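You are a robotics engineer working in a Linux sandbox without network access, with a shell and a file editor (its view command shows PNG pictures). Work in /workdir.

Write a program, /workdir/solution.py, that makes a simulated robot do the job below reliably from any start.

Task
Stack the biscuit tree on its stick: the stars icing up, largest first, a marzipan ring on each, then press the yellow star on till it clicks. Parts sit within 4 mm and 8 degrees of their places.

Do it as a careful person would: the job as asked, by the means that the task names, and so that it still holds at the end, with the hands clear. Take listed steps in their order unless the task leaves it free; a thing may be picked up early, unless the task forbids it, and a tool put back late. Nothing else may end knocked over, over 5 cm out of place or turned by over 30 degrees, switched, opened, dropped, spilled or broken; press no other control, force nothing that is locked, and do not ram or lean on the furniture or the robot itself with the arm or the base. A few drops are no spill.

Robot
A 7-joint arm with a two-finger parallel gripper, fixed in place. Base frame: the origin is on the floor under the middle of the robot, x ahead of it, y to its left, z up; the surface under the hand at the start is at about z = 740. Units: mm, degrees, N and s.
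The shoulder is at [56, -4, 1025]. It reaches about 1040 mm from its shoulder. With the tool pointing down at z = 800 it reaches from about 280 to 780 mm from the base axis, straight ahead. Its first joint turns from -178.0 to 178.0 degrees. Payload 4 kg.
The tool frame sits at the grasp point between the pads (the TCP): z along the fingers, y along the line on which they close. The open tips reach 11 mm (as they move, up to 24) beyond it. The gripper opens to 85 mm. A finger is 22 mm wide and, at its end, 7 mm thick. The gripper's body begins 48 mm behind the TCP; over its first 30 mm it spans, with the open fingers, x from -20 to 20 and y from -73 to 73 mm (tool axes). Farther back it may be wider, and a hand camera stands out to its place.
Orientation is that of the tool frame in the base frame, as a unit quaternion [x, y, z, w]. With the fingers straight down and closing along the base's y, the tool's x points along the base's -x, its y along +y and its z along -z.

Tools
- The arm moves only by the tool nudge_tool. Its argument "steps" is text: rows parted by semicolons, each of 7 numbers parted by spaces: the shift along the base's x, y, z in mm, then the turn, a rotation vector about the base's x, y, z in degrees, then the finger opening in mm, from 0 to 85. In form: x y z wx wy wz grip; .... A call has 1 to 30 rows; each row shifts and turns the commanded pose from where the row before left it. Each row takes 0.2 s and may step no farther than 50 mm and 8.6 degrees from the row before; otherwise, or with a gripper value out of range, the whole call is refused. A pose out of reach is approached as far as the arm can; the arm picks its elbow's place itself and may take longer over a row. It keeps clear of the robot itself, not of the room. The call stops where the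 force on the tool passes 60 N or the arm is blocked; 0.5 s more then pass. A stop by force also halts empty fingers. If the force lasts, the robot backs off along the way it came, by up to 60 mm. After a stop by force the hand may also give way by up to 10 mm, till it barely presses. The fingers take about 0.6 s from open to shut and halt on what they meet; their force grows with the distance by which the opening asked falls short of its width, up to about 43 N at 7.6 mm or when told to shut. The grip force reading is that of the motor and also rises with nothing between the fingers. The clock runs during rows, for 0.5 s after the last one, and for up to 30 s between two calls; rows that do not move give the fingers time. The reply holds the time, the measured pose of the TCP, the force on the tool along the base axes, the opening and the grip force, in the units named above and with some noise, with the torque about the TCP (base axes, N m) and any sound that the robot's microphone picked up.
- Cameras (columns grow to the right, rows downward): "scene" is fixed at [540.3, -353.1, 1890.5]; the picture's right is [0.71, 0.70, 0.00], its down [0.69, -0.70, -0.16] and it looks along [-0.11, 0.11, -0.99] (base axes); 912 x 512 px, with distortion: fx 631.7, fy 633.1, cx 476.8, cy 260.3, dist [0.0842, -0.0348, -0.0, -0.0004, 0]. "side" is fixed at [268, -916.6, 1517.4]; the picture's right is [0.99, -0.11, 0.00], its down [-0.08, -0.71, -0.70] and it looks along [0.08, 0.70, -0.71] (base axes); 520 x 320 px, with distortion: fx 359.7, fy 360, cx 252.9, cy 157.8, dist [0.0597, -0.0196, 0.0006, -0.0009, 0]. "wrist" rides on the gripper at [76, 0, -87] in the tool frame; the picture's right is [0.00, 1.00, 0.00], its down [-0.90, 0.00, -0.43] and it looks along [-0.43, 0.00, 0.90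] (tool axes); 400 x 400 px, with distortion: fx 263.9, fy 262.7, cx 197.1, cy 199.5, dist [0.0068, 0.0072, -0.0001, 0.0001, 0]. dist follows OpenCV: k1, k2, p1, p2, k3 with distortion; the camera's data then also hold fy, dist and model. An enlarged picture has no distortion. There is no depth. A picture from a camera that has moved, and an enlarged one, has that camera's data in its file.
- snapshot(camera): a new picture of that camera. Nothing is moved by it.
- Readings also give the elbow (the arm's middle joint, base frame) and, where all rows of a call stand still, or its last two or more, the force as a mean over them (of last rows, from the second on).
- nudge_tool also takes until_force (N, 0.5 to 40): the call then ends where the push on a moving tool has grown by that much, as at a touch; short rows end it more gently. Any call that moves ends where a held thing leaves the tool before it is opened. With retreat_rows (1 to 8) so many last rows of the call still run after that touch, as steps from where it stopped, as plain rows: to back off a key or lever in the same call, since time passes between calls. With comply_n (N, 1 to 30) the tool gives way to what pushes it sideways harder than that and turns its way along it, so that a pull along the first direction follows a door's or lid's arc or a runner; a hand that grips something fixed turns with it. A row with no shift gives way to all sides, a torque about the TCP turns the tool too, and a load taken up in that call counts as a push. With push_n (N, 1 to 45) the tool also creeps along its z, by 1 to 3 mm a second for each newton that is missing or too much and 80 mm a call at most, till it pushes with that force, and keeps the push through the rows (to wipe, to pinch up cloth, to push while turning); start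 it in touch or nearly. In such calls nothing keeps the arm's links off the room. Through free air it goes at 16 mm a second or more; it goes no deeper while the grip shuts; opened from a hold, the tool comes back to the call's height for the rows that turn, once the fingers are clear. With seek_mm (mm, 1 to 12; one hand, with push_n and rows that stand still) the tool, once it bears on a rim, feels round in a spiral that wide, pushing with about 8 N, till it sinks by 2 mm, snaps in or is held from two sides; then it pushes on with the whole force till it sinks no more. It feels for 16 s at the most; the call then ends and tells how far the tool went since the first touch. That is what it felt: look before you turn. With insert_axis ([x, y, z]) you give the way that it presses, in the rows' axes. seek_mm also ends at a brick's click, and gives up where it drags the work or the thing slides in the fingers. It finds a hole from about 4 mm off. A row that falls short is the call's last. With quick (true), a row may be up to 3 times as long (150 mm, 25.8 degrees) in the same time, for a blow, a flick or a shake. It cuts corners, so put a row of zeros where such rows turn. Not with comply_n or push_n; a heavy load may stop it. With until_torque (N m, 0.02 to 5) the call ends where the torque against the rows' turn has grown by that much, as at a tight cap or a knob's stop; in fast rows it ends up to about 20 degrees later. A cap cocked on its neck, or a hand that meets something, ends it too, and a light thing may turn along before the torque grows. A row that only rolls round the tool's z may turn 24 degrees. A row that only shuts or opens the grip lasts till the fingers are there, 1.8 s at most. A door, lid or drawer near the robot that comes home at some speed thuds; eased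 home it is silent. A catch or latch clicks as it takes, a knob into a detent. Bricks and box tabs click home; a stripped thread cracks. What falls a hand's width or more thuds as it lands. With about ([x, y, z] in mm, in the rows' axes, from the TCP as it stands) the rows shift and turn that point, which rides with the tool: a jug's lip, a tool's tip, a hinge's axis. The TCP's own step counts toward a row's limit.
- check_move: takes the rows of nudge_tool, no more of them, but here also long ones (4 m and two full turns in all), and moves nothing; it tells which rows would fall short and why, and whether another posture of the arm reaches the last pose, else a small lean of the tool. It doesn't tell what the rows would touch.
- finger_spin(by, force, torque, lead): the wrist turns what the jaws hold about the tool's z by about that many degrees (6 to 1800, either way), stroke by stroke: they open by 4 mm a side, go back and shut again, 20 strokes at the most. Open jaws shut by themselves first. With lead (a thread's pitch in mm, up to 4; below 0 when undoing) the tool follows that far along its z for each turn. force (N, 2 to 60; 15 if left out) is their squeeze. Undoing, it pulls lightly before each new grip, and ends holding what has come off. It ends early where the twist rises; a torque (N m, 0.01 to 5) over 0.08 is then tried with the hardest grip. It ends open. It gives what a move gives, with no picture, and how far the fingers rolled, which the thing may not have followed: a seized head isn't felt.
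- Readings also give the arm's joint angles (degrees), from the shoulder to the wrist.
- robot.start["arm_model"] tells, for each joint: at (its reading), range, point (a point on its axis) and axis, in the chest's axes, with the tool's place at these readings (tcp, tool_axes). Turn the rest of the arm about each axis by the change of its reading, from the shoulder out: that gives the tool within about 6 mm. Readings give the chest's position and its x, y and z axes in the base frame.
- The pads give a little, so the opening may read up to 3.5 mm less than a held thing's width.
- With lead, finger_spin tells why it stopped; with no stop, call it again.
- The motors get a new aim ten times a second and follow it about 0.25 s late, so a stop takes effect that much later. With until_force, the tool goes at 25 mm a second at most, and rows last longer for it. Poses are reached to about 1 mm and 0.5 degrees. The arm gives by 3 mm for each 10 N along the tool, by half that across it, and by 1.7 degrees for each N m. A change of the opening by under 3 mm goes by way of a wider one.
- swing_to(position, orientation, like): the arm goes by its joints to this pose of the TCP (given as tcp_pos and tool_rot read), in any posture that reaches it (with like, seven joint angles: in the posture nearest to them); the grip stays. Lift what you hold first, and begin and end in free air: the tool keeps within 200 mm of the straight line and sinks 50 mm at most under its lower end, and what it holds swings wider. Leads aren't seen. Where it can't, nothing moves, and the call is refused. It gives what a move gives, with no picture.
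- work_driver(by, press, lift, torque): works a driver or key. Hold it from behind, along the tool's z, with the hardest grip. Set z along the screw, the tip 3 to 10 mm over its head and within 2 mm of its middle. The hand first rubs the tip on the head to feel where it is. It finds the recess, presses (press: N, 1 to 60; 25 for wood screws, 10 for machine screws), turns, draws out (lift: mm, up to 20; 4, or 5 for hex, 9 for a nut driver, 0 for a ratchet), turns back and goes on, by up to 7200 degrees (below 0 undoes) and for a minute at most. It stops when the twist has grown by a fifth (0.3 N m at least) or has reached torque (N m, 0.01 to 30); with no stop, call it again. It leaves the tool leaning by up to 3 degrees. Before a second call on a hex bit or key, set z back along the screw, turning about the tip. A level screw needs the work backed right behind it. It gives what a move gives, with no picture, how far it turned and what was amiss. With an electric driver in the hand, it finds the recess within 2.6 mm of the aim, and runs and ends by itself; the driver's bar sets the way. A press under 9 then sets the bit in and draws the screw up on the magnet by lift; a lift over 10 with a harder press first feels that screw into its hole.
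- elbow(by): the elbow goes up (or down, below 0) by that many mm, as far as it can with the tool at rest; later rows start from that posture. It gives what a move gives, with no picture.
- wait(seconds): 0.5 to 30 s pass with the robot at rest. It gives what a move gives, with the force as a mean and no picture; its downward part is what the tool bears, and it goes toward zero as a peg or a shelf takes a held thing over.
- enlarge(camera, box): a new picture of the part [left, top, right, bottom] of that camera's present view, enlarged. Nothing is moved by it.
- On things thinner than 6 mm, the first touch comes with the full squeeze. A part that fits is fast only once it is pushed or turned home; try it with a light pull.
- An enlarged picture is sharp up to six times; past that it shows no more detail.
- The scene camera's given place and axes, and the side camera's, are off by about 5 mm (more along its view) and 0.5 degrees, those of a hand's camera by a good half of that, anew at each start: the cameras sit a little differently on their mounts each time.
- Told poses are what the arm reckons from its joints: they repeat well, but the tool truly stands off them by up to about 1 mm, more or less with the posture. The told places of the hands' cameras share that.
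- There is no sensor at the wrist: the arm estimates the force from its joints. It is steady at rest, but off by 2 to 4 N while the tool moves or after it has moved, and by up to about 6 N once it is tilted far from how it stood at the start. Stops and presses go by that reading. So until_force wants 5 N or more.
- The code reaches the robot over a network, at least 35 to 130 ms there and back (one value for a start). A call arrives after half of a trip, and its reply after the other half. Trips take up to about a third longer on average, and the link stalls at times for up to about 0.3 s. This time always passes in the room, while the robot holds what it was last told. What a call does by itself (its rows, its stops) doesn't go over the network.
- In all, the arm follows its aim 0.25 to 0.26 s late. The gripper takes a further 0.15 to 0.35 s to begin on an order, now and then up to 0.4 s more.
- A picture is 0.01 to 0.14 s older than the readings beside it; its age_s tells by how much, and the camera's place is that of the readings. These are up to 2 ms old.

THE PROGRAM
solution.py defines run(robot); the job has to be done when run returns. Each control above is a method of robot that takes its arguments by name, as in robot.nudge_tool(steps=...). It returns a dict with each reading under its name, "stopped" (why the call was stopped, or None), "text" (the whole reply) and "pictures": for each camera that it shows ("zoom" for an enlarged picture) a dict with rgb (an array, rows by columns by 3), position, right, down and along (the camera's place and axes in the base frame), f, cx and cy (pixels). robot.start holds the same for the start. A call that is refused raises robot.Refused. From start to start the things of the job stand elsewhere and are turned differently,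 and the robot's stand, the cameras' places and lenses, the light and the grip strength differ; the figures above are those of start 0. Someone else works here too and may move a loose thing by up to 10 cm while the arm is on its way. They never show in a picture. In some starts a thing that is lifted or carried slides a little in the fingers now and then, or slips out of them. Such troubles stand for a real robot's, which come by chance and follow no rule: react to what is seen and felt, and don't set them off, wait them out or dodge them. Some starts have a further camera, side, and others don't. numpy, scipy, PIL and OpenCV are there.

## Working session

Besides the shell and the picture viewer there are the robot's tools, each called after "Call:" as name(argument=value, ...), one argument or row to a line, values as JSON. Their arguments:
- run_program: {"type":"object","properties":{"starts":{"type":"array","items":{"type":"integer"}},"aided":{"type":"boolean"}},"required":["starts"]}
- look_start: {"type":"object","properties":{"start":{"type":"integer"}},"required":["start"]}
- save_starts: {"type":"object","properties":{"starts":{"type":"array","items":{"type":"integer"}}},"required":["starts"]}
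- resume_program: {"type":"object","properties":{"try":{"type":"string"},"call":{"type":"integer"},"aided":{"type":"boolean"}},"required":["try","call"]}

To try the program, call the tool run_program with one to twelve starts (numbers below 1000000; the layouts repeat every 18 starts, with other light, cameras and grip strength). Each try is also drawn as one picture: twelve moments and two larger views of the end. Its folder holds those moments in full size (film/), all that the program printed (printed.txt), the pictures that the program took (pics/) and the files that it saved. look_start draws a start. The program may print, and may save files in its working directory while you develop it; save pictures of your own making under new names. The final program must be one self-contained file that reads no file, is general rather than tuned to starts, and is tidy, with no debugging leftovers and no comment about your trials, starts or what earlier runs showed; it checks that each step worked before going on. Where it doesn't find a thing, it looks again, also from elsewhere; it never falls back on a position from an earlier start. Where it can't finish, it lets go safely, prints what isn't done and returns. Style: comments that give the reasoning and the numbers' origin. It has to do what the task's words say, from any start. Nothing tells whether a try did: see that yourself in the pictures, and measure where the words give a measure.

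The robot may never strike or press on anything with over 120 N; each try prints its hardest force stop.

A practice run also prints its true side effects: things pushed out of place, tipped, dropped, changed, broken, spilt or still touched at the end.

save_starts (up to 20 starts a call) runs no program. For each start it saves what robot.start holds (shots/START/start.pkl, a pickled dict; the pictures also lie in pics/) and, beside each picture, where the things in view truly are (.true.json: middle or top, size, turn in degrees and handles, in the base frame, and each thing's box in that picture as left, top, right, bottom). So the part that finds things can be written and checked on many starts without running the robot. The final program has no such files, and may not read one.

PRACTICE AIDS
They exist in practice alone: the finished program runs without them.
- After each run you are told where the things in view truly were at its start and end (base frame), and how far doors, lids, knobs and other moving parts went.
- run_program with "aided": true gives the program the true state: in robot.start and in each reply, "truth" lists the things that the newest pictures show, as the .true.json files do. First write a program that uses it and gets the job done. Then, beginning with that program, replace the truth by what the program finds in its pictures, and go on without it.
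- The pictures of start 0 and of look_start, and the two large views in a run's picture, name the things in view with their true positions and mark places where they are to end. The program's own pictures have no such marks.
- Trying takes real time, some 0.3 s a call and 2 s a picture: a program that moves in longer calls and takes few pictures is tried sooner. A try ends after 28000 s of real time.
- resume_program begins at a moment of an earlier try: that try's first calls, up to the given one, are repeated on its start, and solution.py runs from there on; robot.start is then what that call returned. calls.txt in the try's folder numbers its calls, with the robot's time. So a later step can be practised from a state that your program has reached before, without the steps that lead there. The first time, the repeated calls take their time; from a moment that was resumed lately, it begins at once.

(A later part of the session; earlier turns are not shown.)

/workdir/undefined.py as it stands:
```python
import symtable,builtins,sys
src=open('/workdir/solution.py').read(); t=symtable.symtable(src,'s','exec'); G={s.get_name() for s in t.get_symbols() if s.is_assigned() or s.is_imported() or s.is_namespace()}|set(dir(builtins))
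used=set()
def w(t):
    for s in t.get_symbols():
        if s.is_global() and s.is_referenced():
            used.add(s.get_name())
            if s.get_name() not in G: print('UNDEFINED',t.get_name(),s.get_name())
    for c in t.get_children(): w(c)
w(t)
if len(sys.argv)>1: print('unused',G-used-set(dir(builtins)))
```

```bash
cd /workdir && wc -l src/*.py && cat build.sh && cat ed.py && cat src/a_shapes.py src/b_vision.py
```

```text
  188 src/a_shapes.py
  235 src/b_vision.py
  231 src/c_finding.py
  326 src/d_planning.py
   73 src/e_hand.py
  534 src/f_job.py
 1587 total
#!/bin/sh
# build.sh [dev]
cat /workdir/src/[a-z]_*.py > /workdir/solution.py
[ "$1" = dev ] && cat /workdir/devwrap.py >> /workdir/solution.py
[ -n "$2" ] && cat /workdir/$2 >> /workdir/solution.py
python3 -m py_compile /workdir/solution.py && wc -l /workdir/solution.py
python3 /workdir/undefined.py
def sub(f,a,b):
    import glob
    f=glob.glob(f'/workdir/src/{f}_*.py')[0]; s=open(f).read(); assert s.count(a)==1,(f,s.count(a),a[:70]); open(f,'w').write(s.replace(a,b))
def between(f,a,z,b):
    import glob
    f=glob.glob(f'/workdir/src/{f}_*.py')[0]; s=open(f).read(); assert s.count(a)==1,(f,s.count(a),a[:70]); i=s.index(a); j=s.index(z,i) if z else len(s); open(f,'w').write(s[:i]+b+s[j:])
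"""Stack the biscuit tree: seven stars, largest first, a marzipan ring on each, then the yellow star.

Every part is found in the overview, measured with the hand camera by fitting its outline, taken with the
hand leaning so that the stick can pass the gripper's body, measured again in the fingers, threaded, lowered
to its seat and looked at there. Units are mm, degrees and N. A pose is a rotation R and a position p.
"""
from collections import namedtuple
from functools import lru_cache
from itertools import combinations

import cv2
import numpy as np
from scipy.linalg import block_diag
from scipy.optimize import least_squares
from scipy.spatial.transform import Rotation

# ---------------------------------------------------------------------------------------------- sizes
# The things' sizes are measured from enlarged pictures; the counter's height is the given one.
COUNTER = 740.0
BOARD = np.array([290.0, 220.0, 18.0])
BOARD_RIM = 5.0                                 # the wood that shows around the paper
BASE_RADIUS, BASE_HEIGHT = 70.0, 20.0
STICK_RADIUS, STICK_TOP = 4.0, 187.0            # the top is counted from the stand's foot
STAR_SIZES = (108, 98, 88, 78, 68, 58, 48)      # from point to point
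STAR_THICK = 10.0
RING_SIZE, RING_THICK = 24.0, 12.0
TOPPER_SIZE, TOPPER_HEIGHT = 41.0, 47.0         # "topper" is the yellow star
TOPPER_PLATE, TOPPER_SOCKET = 9.0, 20.0
TOPPER_SEAT = 175.5                             # its foot above the stand's foot once it is home

# The hand camera's nominal mount, from its data sheet: 25.5 degrees towards the fingers.
CAMERA_P = np.array([76.3, 0.0, -86.3])
CAMERA_R = np.array([[0, 1, 0], [-0.90259, 0, -0.43051], [-0.43051, 0, 0.90259]]).T
PAD_HALF, FULL_OPEN = 11.0, 85.0
REACH = 1100.0                                  # no part lies farther from the base than the fingertips get
UP = np.array([0.0, 0.0, 1.0])

Part = namedtuple("Part", "kind size height")
RING = Part("ring", RING_SIZE, RING_THICK)
TOPPER = Part("topper", TOPPER_SIZE, TOPPER_HEIGHT)
STARS = [Part("star", size, STAR_THICK) for size in STAR_SIZES]
LARGE_STARS = STARS[:4]                         # too wide for the fingers, so they are held by their edge
TREE = [part for star in STARS for part in (star, RING)] + [TOPPER]


# ---------------------------------------------------------------------------------------------- poses
class Pose:
    def __init__(self, R=np.eye(3), p=(0, 0, 0)):
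        self.R, self.p = np.array(R, float), np.array(p, float)

    def __matmul__(self, other):
        return Pose(self.R @ other.R, self.R @ other.p + self.p)

    def __call__(self, points):
        return np.asarray(points) @ self.R.T + self.p

    def inv(self):
        return Pose(self.R.T, -self.R.T @ self.p)

    def moved(self, shift):
        return Pose(self.R, self.p + shift)


def turn(vector):
    return cv2.Rodrigues(np.radians(np.array(vector, float)))[0]


def turn_of(R):
    return Rotation.from_matrix(R).as_rotvec(degrees=True)


def rx(angle):
    return turn([angle, 0, 0])


def ry(angle):
    return turn([0, angle, 0])


def rz(angle):
    return turn([0, 0, angle])


def norm(vector):
    return np.linalg.norm(vector, axis=-1)


def unit(vector):
    return vector / (norm(vector)[..., None] + 1e-12)


def wrap(angle):
    return (angle + 180) % 360 - 180


def bearing(vector):
    return np.degrees(np.arctan2(vector[..., 1], vector[..., 0]))


def angle_between(a, b):
    return np.degrees(np.arctan2(norm(np.cross(a, b)), a @ b))


def tipping(a, b):
    """The least rotation that takes direction a to direction b."""
    return turn(unit(np.cross(a, b)) * angle_between(a, b))


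# ---------------------------------------------------------------------------------------------- shapes
# A shape is a list of (colour, convex pieces); what is fitted is the outline of each colour's pieces.
def lathe(profile, sides=32):
    a = np.arange(sides) * 2 * np.pi / sides
    return np.vstack([np.c_[r * np.cos(a), r * np.sin(a), np.full(sides, z)] for r, z in profile])


def prism(outline, *levels):
    return np.array([[x, y, z] for z in levels for x, y in outline], float)


def ball(centre, radius):
    corners = np.mgrid[-1:2, -1:2, -1:2].reshape(3, -1).T
    return centre + radius * unit(corners)


def star_flank(size):
    """The two ends of one side of the point that lies along +x: its notch, and its 4 mm wide blunt tip."""
    notch = 0.267 * size
    return np.array([notch * 0.866, notch * 0.5]), np.array([size / 2, 2.0])


def star_point(notch, tip, *levels):
    return prism([(0, 0), notch, tip, (tip[0], -tip[1]), (notch[0], -notch[1])], *levels)


@lru_cache(None)
def shape_of(part):
    if part.kind == "ring":
        return [("cream", [lathe([(11.2, -6), (12.05, -5.1), (12.05, 5.1), (11.2, 6)])])]
    if part.kind == "topper":
        point = star_point((8.7, 6.3), (21, 1.8), -TOPPER_PLATE / 2, TOPPER_PLATE / 2)
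        plate = [point @ (rx(90) @ rz(90 + 72 * i)).T + [0, 0, 2.5] for i in range(5)]
        return [("yellow", plate + [lathe([(9, -23.5), (10, -22.5), (10, -9), (8.5, -7.5)])])]
    notch, tip = star_flank(part.size)
    biscuit = np.vstack([star_point(notch - [0.1, 0.05], tip - [0.2, 0], -3.8, 4.0),
                         star_point(notch - [1.3, 0.75], tip - [1.3, 0.7], -4.9, 5.1)])      # its edges are bevelled
    icing = star_point(notch - [2.1, 1.2], tip - [4.7, 1.2], 5.0)                            # it leaves a border free
    return [(colour, [point @ rz(60 * i).T for i in range(6)]) for colour, point in (("green", icing), ("baked", biscuit))]


def stick_shape(length):
    """So much of the stick's upper end, from its tip."""
    return [("wood", [lathe([(STICK_RADIUS, -length), (STICK_RADIUS, -2.4), (2.2, 0)], 48)])]


BASE_SHAPE = [("red", [lathe([(BASE_RADIUS, 1), (BASE_RADIUS, BASE_HEIGHT - 2), (BASE_RADIUS - 2, BASE_HEIGHT)], 48)])]


def tip_reach(opening):
    """How far the fingertips stand beyond the TCP. They swing on 57 mm links: 11 mm open, 24 mm shut."""
    return np.sqrt(57.15 ** 2 - (opening / 2 - 4.9) ** 2) - 33.0 + opening / FULL_OPEN


def block(xs, ys, *levels):
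    return prism([(x, y) for x in xs for y in ys], *levels)


def pad_pieces(opening):
    """The finger pads in the tool frame, each 22 x 38 x 7 mm."""
    tip, half = tip_reach(opening), opening / 2
    return [block((PAD_HALF, -PAD_HALF), (s * half, s * (half + 7)), tip, tip - 38) for s in (1, -1)]


def finger_pieces(opening):
    """What hides things from the hand camera: the pads, the fingers behind them and the palm."""
    tip, half = tip_reach(opening), opening / 2
    pieces = pad_pieces(opening) + [block((20, -20), (45, -45), -48, -60)]
    for s in (1, -1):
        pieces += [block((8, -8), (s * (half + 6), s * (half + 13)), tip - 8, tip - 38),
                   np.vstack([block((18, -18), (s * half, s * (half + 28)), tip - 38),
                              block((20, -20), (s * (half / 2 + 3), s * (half + 36)), -60)])]
    return pieces


def body_pieces():
    """The rest of the hand: knuckles, the box on its back, the two cameras and the wrist."""
    camera = [[x, y, z] for x, z in ((64, -95), (76, -116), (98, -104), (87, -83)) for y in (21, -21)]
    return [block((20, -20), (68, -68), -55, -100), block((-55, 32), (17, -17), -81, -119), np.array(camera, float),
            block((30, 79), (45, -45), -141, -163), lathe([(38, -100), (48, -170), (48, -350)], 8)]


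# ---------------------------------------------------------------------------------------------- pictures
def ramp(value, low, high):
    return np.clip((value - low) / (high - low), 0, 1)


def sample(image, uv):
    uv = uv.astype(np.float32)
    return cv2.remap(image, uv[..., 0], uv[..., 1], cv2.INTER_LINEAR, borderMode=cv2.BORDER_REPLICATE)


def disc(diameter):
    size = 2 * int(diameter / 2) + 1
    return cv2.getStructuringElement(cv2.MORPH_ELLIPSE, (size, size))


def told_camera(picture):
    axes = np.array([picture["right"], picture["down"], picture["along"]]).T
    return Pose(Rotation.from_matrix(axes).as_matrix(), picture["position"])


class View:
    """A picture with its camera. Colours are judged by log ratios, which exposure leaves alone."""

    def __init__(self, picture, camera, cast=(0, 0)):
        self.camera = camera
        self.f = np.array([picture["f"], picture.get("fy", picture["f"])])
        self.centre = np.array([picture["cx"], picture["cy"]]) - 0.5      # told from the first pixel's corner
        self.k = picture.get("dist", (0, 0))[:2]
        self.rgb = cv2.GaussianBlur(np.asarray(picture["rgb"], np.float32), (0, 0), 0.7)
        log = np.log(self.rgb + 8)                                        # the 8 quietens grain in the dark
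        self.redness = log[..., 0] - log[..., 1] - np.float32(cast[0])
        self.yellowness = log[..., 1] - log[..., 2] - np.float32(cast[1])
        self.size = np.array(self.rgb.shape[1::-1])
        self.hidden = np.zeros(self.rgb.shape[:2], np.uint8)
        self.colours = {}

    def colour(self, name):
        """How well each pixel matches a material, 0 to 1. Limits lie midway between the materials' colours."""
        if name not in self.colours:
            a, b = self.redness, self.yellowness
            lemon = 0.5 * b - a                    # about 0 for wood and for warm light, 0.08 for marzipan
            self.colours[name] = {
                "green": lambda: ramp(-a, 0.06, 0.22) * ramp(b, 0.03, 0.12),
                "red": lambda: ramp(a - 1.5 * np.abs(b), 0.1, 0.25),
                "cream": lambda: ramp(b, 0.07, 0.14) * ramp(lemon, 0.015, 0.05) * ramp(a, -0.12, -0.06)
                * ramp(-b, -1.1, -0.8),
                "yellow": lambda: ramp(lemon, 0.16, 0.28) * ramp(a, -0.12, -0.04),
                "wood": lambda: ramp(b, 0.1, 0.22) * ramp(a, 0.02, 0.08),
                "baked": lambda: ramp(b, 0.15, 0.3),
            }[name]().astype(np.float32)
        return self.colours[name]

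    def depth(self, points):
        return (np.asarray(points) - self.camera.p) @ self.camera.R[:, 2]

    def scale(self, point):
        """Pixels to the millimetre at a point."""
        return self.f[0] / max(self.depth(point), 1.0)

    def project(self, points, camera=None):
        local = (camera or self.camera).inv()(points)
        xy = local[..., :2] / np.maximum(local[..., 2:], 1.0)
        r2 = np.minimum((xy ** 2).sum(-1, keepdims=True), 1.5)
        return self.centre + self.f * xy * (1 + self.k[0] * r2 + self.k[1] * r2 ** 2)

    def on_level(self, uv, z):
        """Where the rays through these pixels meet the level z."""
        xy = seen = (np.asarray(uv, float) - self.centre) / self.f
        for _ in range(4):
            r2 = (xy ** 2).sum(-1, keepdims=True)
            xy = seen / (1 + self.k[0] * r2 + self.k[1] * r2 ** 2)
        ray = xy @ self.camera.R[:, :2].T + self.camera.R[:, 2]
        return self.camera.p + ray * (z - self.camera.p[2]) / np.minimum(ray[..., 2:], -1e-3)

    def box(self, points):
        """A square of the picture that holds these points; none is so small that it is enlarged over six times."""
        uv, full = self.project(points), self.size.min()
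        side = int(np.clip(np.ptp(uv, axis=0).max(), full / 6, full))
        corner = np.clip((uv.min(0) + uv.max(0) - side) / 2, 0, self.size - side).astype(int)
        return [*corner.tolist(), *(corner + side).tolist()]

    def paint(self, pieces, mask=None):
        mask = np.zeros_like(self.hidden) if mask is None else mask
        for piece in pieces:
            uv = np.clip(self.project(piece), -4000, 4000)
            cv2.fillConvexPoly(mask, cv2.convexHull(np.round(uv * 8).astype(np.int32)), 1, shift=3)
        return mask

    def hide(self, pieces):
        self.paint(pieces, self.hidden)

    def lookup(self, mask, uv):
        u, v = np.moveaxis(np.clip(np.round(uv), 0, self.size - 1).astype(int), -1, 0)
        return mask[v, u]

    def shows(self, uv, border=3):
        return ((uv >= border) & (uv < self.size - border)).all(-1) & (self.lookup(self.hidden, uv) == 0)

    def blobs(self, mask):
        """The pixels (column, row) of each connected patch."""
        count, labels, stats, _ = cv2.connectedComponentsWithStats(mask.astype(np.uint8))
        for i in range(1, count):
            left, top, width, height, area = stats[i]
            if area >= 10:
                yield np.argwhere(labels[top:top + height, left:left + width] == i)[:, ::-1] + [left, top]

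    def grey_cast(self, around):
        """The colour cast, from the grey counter and the white paper that fill most of the work area."""
        grid = np.mgrid[-250:250:8, -250:250:8, 0:1].reshape(3, -1).T + around
        uv = self.project(grid)
        uv = uv[self.shows(uv)]
        rgb = self.lookup(self.rgb, uv)
        uv = uv[(rgb.min(1) > 25) & (rgb.max(1) < 245)]
        return [np.median(self.lookup(ratio, uv)) for ratio in (self.redness, self.yellowness)]


# ---------------------------------------------------------------------------------------------- outline fit
def outline(view, pieces):
    """Points, 3 px apart or more, on the visible outline of a union of convex pieces, with outward normals."""
    points, normals = [], []
    for piece in pieces:
        uv = view.project(piece)
        hull = cv2.convexHull(uv.astype(np.float32), returnPoints=False)[:, 0]
        after = np.roll(hull, -1)
        side = uv[after] - uv[hull]
        ends = np.r_[0, np.cumsum(norm(side))]
        along = np.arange(0.5, ends[-1], max(3.0, ends[-1] / 200))
        i = np.searchsorted(ends, along) - 1
        share = (along - ends[i]) / norm(side)[i]
        near, far = view.depth(piece[hull[i]]), view.depth(piece[after[i]])
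        share = (share * near / (share * near + (1 - share) * far))[:, None]      # undo the perspective
        points.append(piece[hull[i]] * (1 - share) + piece[after[i]] * share)
        normals.append(unit(side[i][:, ::-1] * [1, -1]))
    points, normals = np.vstack(points), np.vstack(normals)
    uv = view.project(points)
    keep = view.shows(uv + 2 * normals) & view.shows(uv - 2 * normals)
    if len(pieces) > 1:
        keep &= view.lookup(view.paint(pieces), uv + 1.8 * normals) == 0
    return points[keep], normals[keep]


def find_edges(view, shape, pose, reach):
    """Search across the expected outline for the real one: a sharp step that has the thing's colour inside.

    Returns the outline's points, their normals, the pixels found, and which points found any."""
    result = []
    steps = np.arange(-reach - 4.0, reach + 5.0)
    for colour, pieces in shape:
        points, normals = outline(view, [pose(piece) for piece in pieces])
        if len(points) == 0:
            continue
        uv = view.project(points)
        line = uv[:, None] + steps[:, None] * normals[:, None]
        rgb, match = sample(view.rgb, line), sample(view.colour(colour), line)
        slope = norm(np.roll(rgb, -1, 1) - np.roll(rgb, 1, 1))
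        inside = np.maximum(np.roll(match, 1, 1), (np.roll(match, 2, 1) + np.roll(match, 3, 1)) / 2)
        outside = np.minimum(np.roll(match, -2, 1), np.roll(match, -3, 1))
        peak = (slope >= np.roll(slope, 1, 1)) & (slope > np.roll(slope, -1, 1))
        # The polished counter mirrors things, so the same colour outside weakens an edge but doesn't rule it out.
        score = peak * slope / (slope + 15) * inside * (1 - 0.7 * outside) * view.shows(line)
        score *= (np.abs(steps) <= reach) * (1 - 0.3 * (steps / reach) ** 2)
        rows, best = np.arange(len(uv)), np.clip(score.argmax(1), 1, len(steps) - 2)
        before, at, behind = (slope[rows, best + d] for d in (-1, 0, 1))
        offset = steps[best] + np.clip(0.5 * (behind - before) / np.maximum(2 * at - before - behind, 1e-3), -1, 1)
        result.append((points, normals, uv + offset[:, None] * normals, score[rows, best] > 0.12))
    if not result:
        return np.zeros((0, 3)), np.zeros((0, 2)), np.zeros((0, 2)), np.zeros(0, bool)
    return [np.concatenate(column) for column in zip(*result)]


def off_outline(uv, pixels):
    """How far pixels lie outside the convex outline of the points uv."""
    hull = uv[cv2.convexHull(uv.astype(np.float32), returnPoints=False)[:, 0]]
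    normals = unit((np.roll(hull, -1, 0) - hull)[:, ::-1] * [1, -1])
    return (pixels @ normals.T - (hull * normals).sum(1)).max(1)


def spread(shift, turning, axes=np.eye(3)):
    """A pose's covariance from standard deviations (mm, degrees) along and about the given axes."""
    both = np.kron(np.eye(2), axes)
    return both @ np.diag(np.r_[np.ones(3) * shift, np.ones(3) * turning] ** 2) @ both.T


Fit = namedtuple("Fit", "pose cov match")       # match: the share of the outline that lies on a real edge


def best_of(fits):
    return max(fits, key=lambda found: found.match)


def centred(view, shape, pose, search):
    """Slide a shape across the view, by up to search mm, to where it best covers its colour."""
    colour, pieces = shape[0]
    scale = view.scale(pose.p)
    reach = int(min(search * scale, 150)) + 1
    inside = view.paint([pose(piece) for piece in pieces])
    template = 2 * inside.astype(np.float32) - cv2.dilate(inside, disc(min(6 * scale, 30) + 2))
    evidence = np.pad((view.colour(colour) - 0.5) * (view.hidden == 0), reach)
    score = cv2.matchTemplate(evidence, template, cv2.TM_CCORR)
    offsets = np.moveaxis(np.indices(score.shape)[::-1], 0, -1) - reach
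    shift = offsets.reshape(-1, 2)[(score - 0.1 * norm(offsets)).argmax()]
    return pose.moved(view.camera.R[:, :2] @ shift / scale)


def fit(view, shape, guess, cov, search, slack=2.5):
    """Move a shape from a guess, known within cov, until its outline lies on the picture's edges.

    The guess may be search mm off across the view; once centred, its outline may be slack mm off."""
    scale = view.scale(guess.p)
    # A seventh unknown: blur and glare move all edges in or out a little, which is not to be read as distance.
    prior, swell = np.linalg.inv(block_diag(cov, (0.4 + 0.04 * scale) ** 2)), 0.0
    pose = centred(view, shape, guess, search) if search else guess
    close = max(1.0, 0.25 * scale)               # px; the shapes are true to about a quarter of a millimetre
    for reach in np.geomspace(np.clip(slack * scale, 3 * close, 60), 3 * close, 7).round().astype(int):
        points, normals, edges, found = find_edges(view, shape, pose, reach)
        if found.sum() < 8:
            return Fit(guess, cov, 0.0)
        local, normals, edges = pose.inv()(points[found]), normals[found], edges[found]
        for softness in (reach / 2, reach / 3, reach / 5):
            points = pose(local)
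            miss = ((edges - view.project(points)) * normals).sum(1) - swell
            seen = view.camera.inv()(points)
            pull = np.c_[normals, -(normals * seen[:, :2]).sum(1) / seen[:, 2]] * view.f[0] / seen[:, 2:]
            pull = pull @ view.camera.R.T
            J = np.c_[pull, np.radians(np.cross(points - pose.p, pull)), np.ones(len(pull))]
            # Neighbouring edge points err alike, so together they count as 30 independent ones.
            weight = min(1, 30 / len(miss)) / (softness ** 2 + miss ** 2) * 4
            information = prior + J.T @ (J * weight[:, None])
            drift = np.r_[pose.p - guess.p, turn_of(pose.R @ guess.R.T), swell]
            step = np.linalg.solve(information, J.T @ (weight * miss) - prior @ drift)
            pose, swell = Pose(turn(step[3:6]) @ pose.R, pose.p + step[:3]), swell + step[6]
    miss = ((edges - view.project(pose(local))) * normals).sum(1) - np.clip(swell, -close, close)
    return Fit(pose, np.linalg.inv(information)[:6, :6], (np.abs(miss) < close).sum() / len(found))
```

```bash
cd /workdir && cat src/c_finding.py
```

```text
# ---------------------------------------------------------------------------------------------- finding things
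class Thing:
    """A loose part and where it was last seen. To the hand it is an upright cylinder to keep out of."""

    def __init__(self, part, p, top, strength):
        self.part, self.p, self.top, self.strength = part, p, top, strength
        self.checked, self.awkward, self.failures = False, False, 0


def level_grid(centre, half, cell):
    steps = np.arange(-half, half + cell / 2, cell)
    return np.dstack([*np.meshgrid(steps, steps), np.zeros((len(steps),) * 2)]) + centre


def top_down(view, image, grid):
    """An image laid on a level grid; 0 where the picture doesn't show the grid, or only at a glancing angle."""
    uv = view.project(grid)
    return sample(image, uv) * (view.shows(uv) & (unit(view.camera.p - grid)[..., 2] > 0.62))


def extent(view, pixels, z):
    """A patch laid on the level z: its middle, area, the variances and axes of its filled outline, and that outline."""
    corner = pixels.min(0) - 1
    mask = np.zeros((pixels.max(0) - corner + 2)[::-1], np.uint8)
    mask[tuple((pixels - corner).T[::-1])] = 1
    mask = cv2.resize(mask, None, fx=3, fy=3, interpolation=cv2.INTER_NEAREST)
    contour = max(cv2.findContours(mask, cv2.RETR_EXTERNAL, cv2.CHAIN_APPROX_NONE)[0], key=len)[:, 0]
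    points = view.on_level((contour - 1) / 3 + corner, z)
    origin = points.mean(0)
    m = cv2.moments((points - origin)[:, :2].astype(np.float32))
    area = max(m["m00"], 1e-6)
    variances, axes = np.linalg.eigh(np.array([[m["mu20"], m["mu11"]], [m["mu11"], m["mu02"]]]) / area)
    return origin + [m["m10"] / area, m["m01"] / area, 0], area, np.maximum(variances, 1e-6), axes, points


def nearest_star(size):
    return min(STARS, key=lambda star: abs(star.size - size))


def off_boards(boards, points):
    """How far places are outside the nearest board's edge; below 0 on a board."""
    gaps = [(np.abs(board.inv()(points)[..., :2]) - BOARD[:2] / 2).max(-1) for board in boards]
    return np.min(gaps + [np.full(np.shape(points)[:-1], 1e3)], axis=0)


def icing_patches(view, boards):
    """The green patches that the picture shows whole: their pixels, middle and the size of their star."""
    green = view.colour("green") > 0.5
    solid = cv2.morphologyEx(green.astype(np.uint8), cv2.MORPH_OPEN, np.ones((2, 2)))
    hidden = cv2.dilate(view.hidden, disc(5))
    for pixels in view.blobs(green & (cv2.dilate(solid, disc(5)) > 0)):
        if view.shows(pixels).all() and not view.lookup(hidden, pixels).any():
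            raised = off_boards(boards, view.on_level(pixels, COUNTER + 28)).min() < 0
            p, area, variances, _, _ = extent(view, pixels, COUNTER + STAR_THICK + BOARD[2] * raised)
            # The icing's standard deviation along its longest axis tells the size; blur takes 0.7 px off it.
            deviation = np.sqrt(variances[1]) + 0.7 / view.scale(p)
            size = np.interp(deviation, [0, 7.4, 9.2, 11.4, 13.4, 19.1, 38], [10, 48, 58, 68, 78, 108, 208])
            if 38 < size < 122 and area > 150:
                yield pixels, p, size


def spots(evidence, grid, least):
    """Places on a map of 2 mm cells where a patch as large as a ring stands out, and how strongly."""
    r = norm(level_grid(0, 22, 2))
    core, around = r <= 11, (r > 16) & (r <= 22)
    score = cv2.filter2D(evidence, -1, core / core.sum() - around / around.sum())
    peaks = (score > least) & (score == cv2.dilate(score, disc(21)))
    return zip(grid[peaks], score[peaks])


def sightings(view, boards):
    """The loose parts that a wide picture shows."""
    found = [(nearest_star(size), p, 1.0) for _, p, size in icing_patches(view, boards)]
    grid = level_grid(view.on_level(view.size / 2, COUNTER + 15), 760, 2)
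    bright = ramp(view.rgb[..., 0], 50, 80).astype(np.float32)
    green, yellow, cream = (top_down(view, view.colour(c) * (1 if c == "green" else bright), grid)
                            for c in ("green", "yellow", "cream"))
    # Where icing blurs into biscuit, or yellow into grey, the mixture looks like another material.
    free = cv2.dilate(cv2.erode((green > 0.5).astype(np.uint8), disc(3)), disc(9)) == 0
    toppers = sorted(spots(yellow * free, grid, 0.3), key=lambda spot: -spot[1])
    found += [(TOPPER, p, strength) for i, (p, strength) in enumerate(toppers)
              if all(norm(p - other) > 45 for other, _ in toppers[:i])]
    icing = grid[~free][::7]
    for p, strength in spots(cream * free, grid, 0.45):
        if all(norm(p - other) > 30 for other, _ in toppers):
            found.append((RING, p, strength / 2 if (norm(icing - p) < 14).any() else strength))   # or a star's side
    things = []
    for part, p, strength in found:
        if norm(p[:2]) > REACH or unit(view.camera.p - p)[2] < 0.62:
            continue
        edge = off_boards(boards, p)
        floor = COUNTER + BOARD[2] * (edge < 0)
        p = view.on_level(view.project(p), floor + (part.height if part.kind == "star" else part.height / 2))
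        top = floor + (RING_SIZE if part == RING else part.height)                  # a ring may stand on its rim
        if part.kind == "star" and -5 < edge < part.size / 2 + 5:
            top = COUNTER + 46                                                      # a star may lean on the board
        things.append(Thing(part, np.r_[p[:2], floor + part.height / 2], top, strength))
    return things


def find_stand(view):
    """The red patch that is as large and as round as the stand's base."""
    for pixels in sorted(view.blobs(view.colour("red") > 0.5), key=len, reverse=True)[:6]:
        points = view.on_level(pixels, COUNTER + BASE_HEIGHT)[:, :2].astype(np.float32)
        centre, radius = cv2.minEnclosingCircle(points)
        if abs(radius - BASE_RADIUS) < 10 and cv2.contourArea(cv2.convexHull(points)) > 0.8 * np.pi * radius ** 2:
            return np.array([*centre, COUNTER])
    return None


def find_tip(view, tip, cov, length):
    """The stick's tip, within 14 mm of where it is thought to be, and the pixels of its outline; or None twice."""
    stick, best = stick_shape(length), (0.5, None, None)
    # Beside the wooden rim of a board it is hard to find by colour, so it is also tried where it should be.
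    for search in (0, 14):
        found = fit(view, stick, Pose(p=tip), cov, search, slack=3.5)
        points, _, edges, ok = find_edges(view, stick, found.pose, 3)
        below = -found.pose.inv()(points)[:, 2]
        if found.match > best[0] and ok[below < 3].sum() > max(2, (below < 3).sum() / 2):
            best = found.match + 0.03, found, edges[ok & (below < length - 1)]
    return best[1:]


def fit_board(view, board, span):
    """Shift a board by up to span mm to where its wooden rim is most yellow against its paper.

    Returns the pose and the share of the rim that was seen to be so."""
    s = np.linspace(-0.9, 0.9, 24)
    lines = [np.vstack([np.c_[s * x, s * 0 + k * y, s * 0] for k in (1, -1)] +
                       [np.c_[s * 0 + k * x, s * y, s * 0] for k in (1, -1)]) + BOARD[2] * UP
             for x, y in (BOARD[:2] / 2 - BOARD_RIM / 2, BOARD[:2] / 2 - BOARD_RIM - 3.5)]
    for span in (span, span / 3, span / 9):
        shifts = level_grid(0, span, span / 4).reshape(-1, 3)
        poses = [Pose(rz(yaw) @ board.R, board.p + shift) for yaw in np.linspace(-1, 1, 5) * span / 5 for shift in shifts]
        rim, paper = (view.project(np.array([pose(line) for pose in poses])) for line in lines)
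        step = (sample(view.yellowness, rim) - sample(view.yellowness, paper)) * view.shows(rim)
        step = np.clip(step, 0, 0.6) * ramp(sample(view.rgb, paper)[..., 2] / (sample(view.rgb, rim)[..., 2] + 1), 1, 1.2)
        # What the picture doesn't show stays as it was.
        best = np.argmax(step.mean(1) - [4e-4 * norm(pose(lines[0]) - board(lines[0])).mean() for pose in poses])
        board = poses[best]
    return board, (step[best] > 0.08).mean()


def find_boards(view, around):
    """Boards are found by their wooden rims on a map of 4 mm cells."""
    grid, patch = level_grid([*around[:2], COUNTER + BOARD[2]], 640, 4), level_grid(0, 200, 4)
    wood = top_down(view, view.colour("wood"), grid)
    best, best_yaw = np.zeros_like(wood), np.zeros_like(wood)
    for yaw in range(0, 180, 2):
        edge = off_boards([Pose(rz(yaw))], patch) + BOARD_RIM / 2
        rim, beside = np.abs(edge) < 4, (np.abs(edge) > 8) & (np.abs(edge) < 18)
        score = cv2.filter2D(wood, -1, rim / rim.sum() - beside / beside.sum())
        best_yaw[score > best], best = yaw, np.maximum(best, score)
    boards = []
    while best.max() > 0.15:
        i = np.unravel_index(best.argmax(), best.shape)
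        board, share = fit_board(view, Pose(rz(best_yaw[i]), grid[i] - BOARD[2] * UP), 8)
        if share > 0.5:
            boards.append(board)
        best[norm(grid - grid[i]) < BOARD[1]] = 0
    return boards


def find_clutter(view, stand):
    """Places, 20 mm apart, on warm-coloured things that are larger than any part and smaller than the floor."""
    grid = level_grid(stand + 30 * UP, 760, 4)
    warm = top_down(view, ((view.yellowness + view.redness > 0.42) & (view.redness > 0.08)).astype(np.float32), grid)
    warm = (warm > 0.5) & (norm((grid - stand)[..., :2]) > BASE_RADIUS + 20)
    _, labels, stats, _ = cv2.connectedComponentsWithStats(cv2.morphologyEx(warm.astype(np.uint8), cv2.MORPH_OPEN, disc(7)))
    area = stats[:, cv2.CC_STAT_AREA][labels[::5, ::5]] * 16
    return grid[::5, ::5][(area > 2500) & (area < 20000)]


# ---------------------------------------------------------------------------------------------- measuring a part
def lowest(part, pose):
    return min(pose(piece)[:, 2].min() for _, pieces in shape_of(part) for piece in pieces)


def resting(view, part, R, p, floor):
    """The pose, seen in the same direction as p, in which a part that is turned by R rests on a level."""
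    return Pose(R, view.on_level(view.project(p), floor - lowest(part, Pose(R))))


def star_guesses(view, p, boards):
    """The star nearest to p. Its icing's foreshortening gives its slant, but not which end is up."""
    for pixels, middle, size in sorted(icing_patches(view, boards), key=lambda patch: norm(patch[1] - p))[:1]:
        sight = unit(view.camera.p - middle)
        across = tipping(UP, sight)
        outline_seen = ((extent(view, pixels, middle[2])[4] - middle) @ across)[:, :2]
        m = cv2.moments(outline_seen.astype(np.float32))
        variances, axes = np.linalg.eigh([[m["mu20"], m["mu11"]], [m["mu11"], m["mu02"]]])
        slant = np.degrees(np.arccos(np.sqrt(variances[0] / variances[1])))
        normals = [turn(across[:, :2] @ axes[:, 1] * angle) @ sight for angle in (slant, -slant)]
        for normal in [UP] + normals:
            plane = tipping(UP, normal)
            x, y = np.linalg.solve((across.T @ plane)[:2, :2], outline_seen.T)
            R = plane @ rz(np.degrees(np.angle(((x + 1j * y) ** 6).sum())) / 6)
            floor = COUNTER + BOARD[2] * (off_boards(boards, middle) < 0)
            for part in {nearest_star(size - 2.5), nearest_star(size + 2.5)}:
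                yield part, resting(view, part, R, middle - normal * STAR_THICK / 2, floor)


def guesses(view, thing, boards):
    """The ways in which a thing may be lying, as (part, pose)."""
    part, floor = thing.part, COUNTER + BOARD[2] * (off_boards(boards, thing.p) < 0)
    if part.kind == "star":
        return [list(star_guesses(view, thing.p, boards))]
    if part == RING:
        usual, other = [np.eye(3)], [rz(yaw) @ rx(90) for yaw in range(0, 180, 20)]
        other += [rz(yaw) @ rx(45) for yaw in range(0, 360, 45)]
    else:
        usual, other = [rz(yaw) for yaw in range(0, 180, 20)], [rz(yaw) @ rx(98) for yaw in range(0, 360, 20)]
    return [[(part, resting(view, part, R, thing.p, floor)) for R in group] for group in (usual, other)]


def measure(view, thing, boards):
    """Which part a thing is and how it lies, from an enlarged picture: (part, Fit), or None if nothing fits."""
    best = None
    for group in guesses(view, thing, boards):
        for part, guess in group:
            slant, height = (8, 5) if part.kind == "star" else (1 if guess.R[2, 2] > 0.99 else 6, 2)
            found = fit(view, shape_of(part), guess, spread([15, 15, height], [slant, slant, 15]), 18)
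            # A star of the wrong size fits as well, but 30 mm or more above or below where it could lie.
            grounded = -14 < lowest(part, found.pose) - COUNTER < 14 + BOARD[2] * (off_boards(boards, found.pose.p) < 8)
            if grounded and found.match > (best[1].match if best else 0.45):
                best = part, found
        if best and best[1].match > 0.75:
            break
    return best
```

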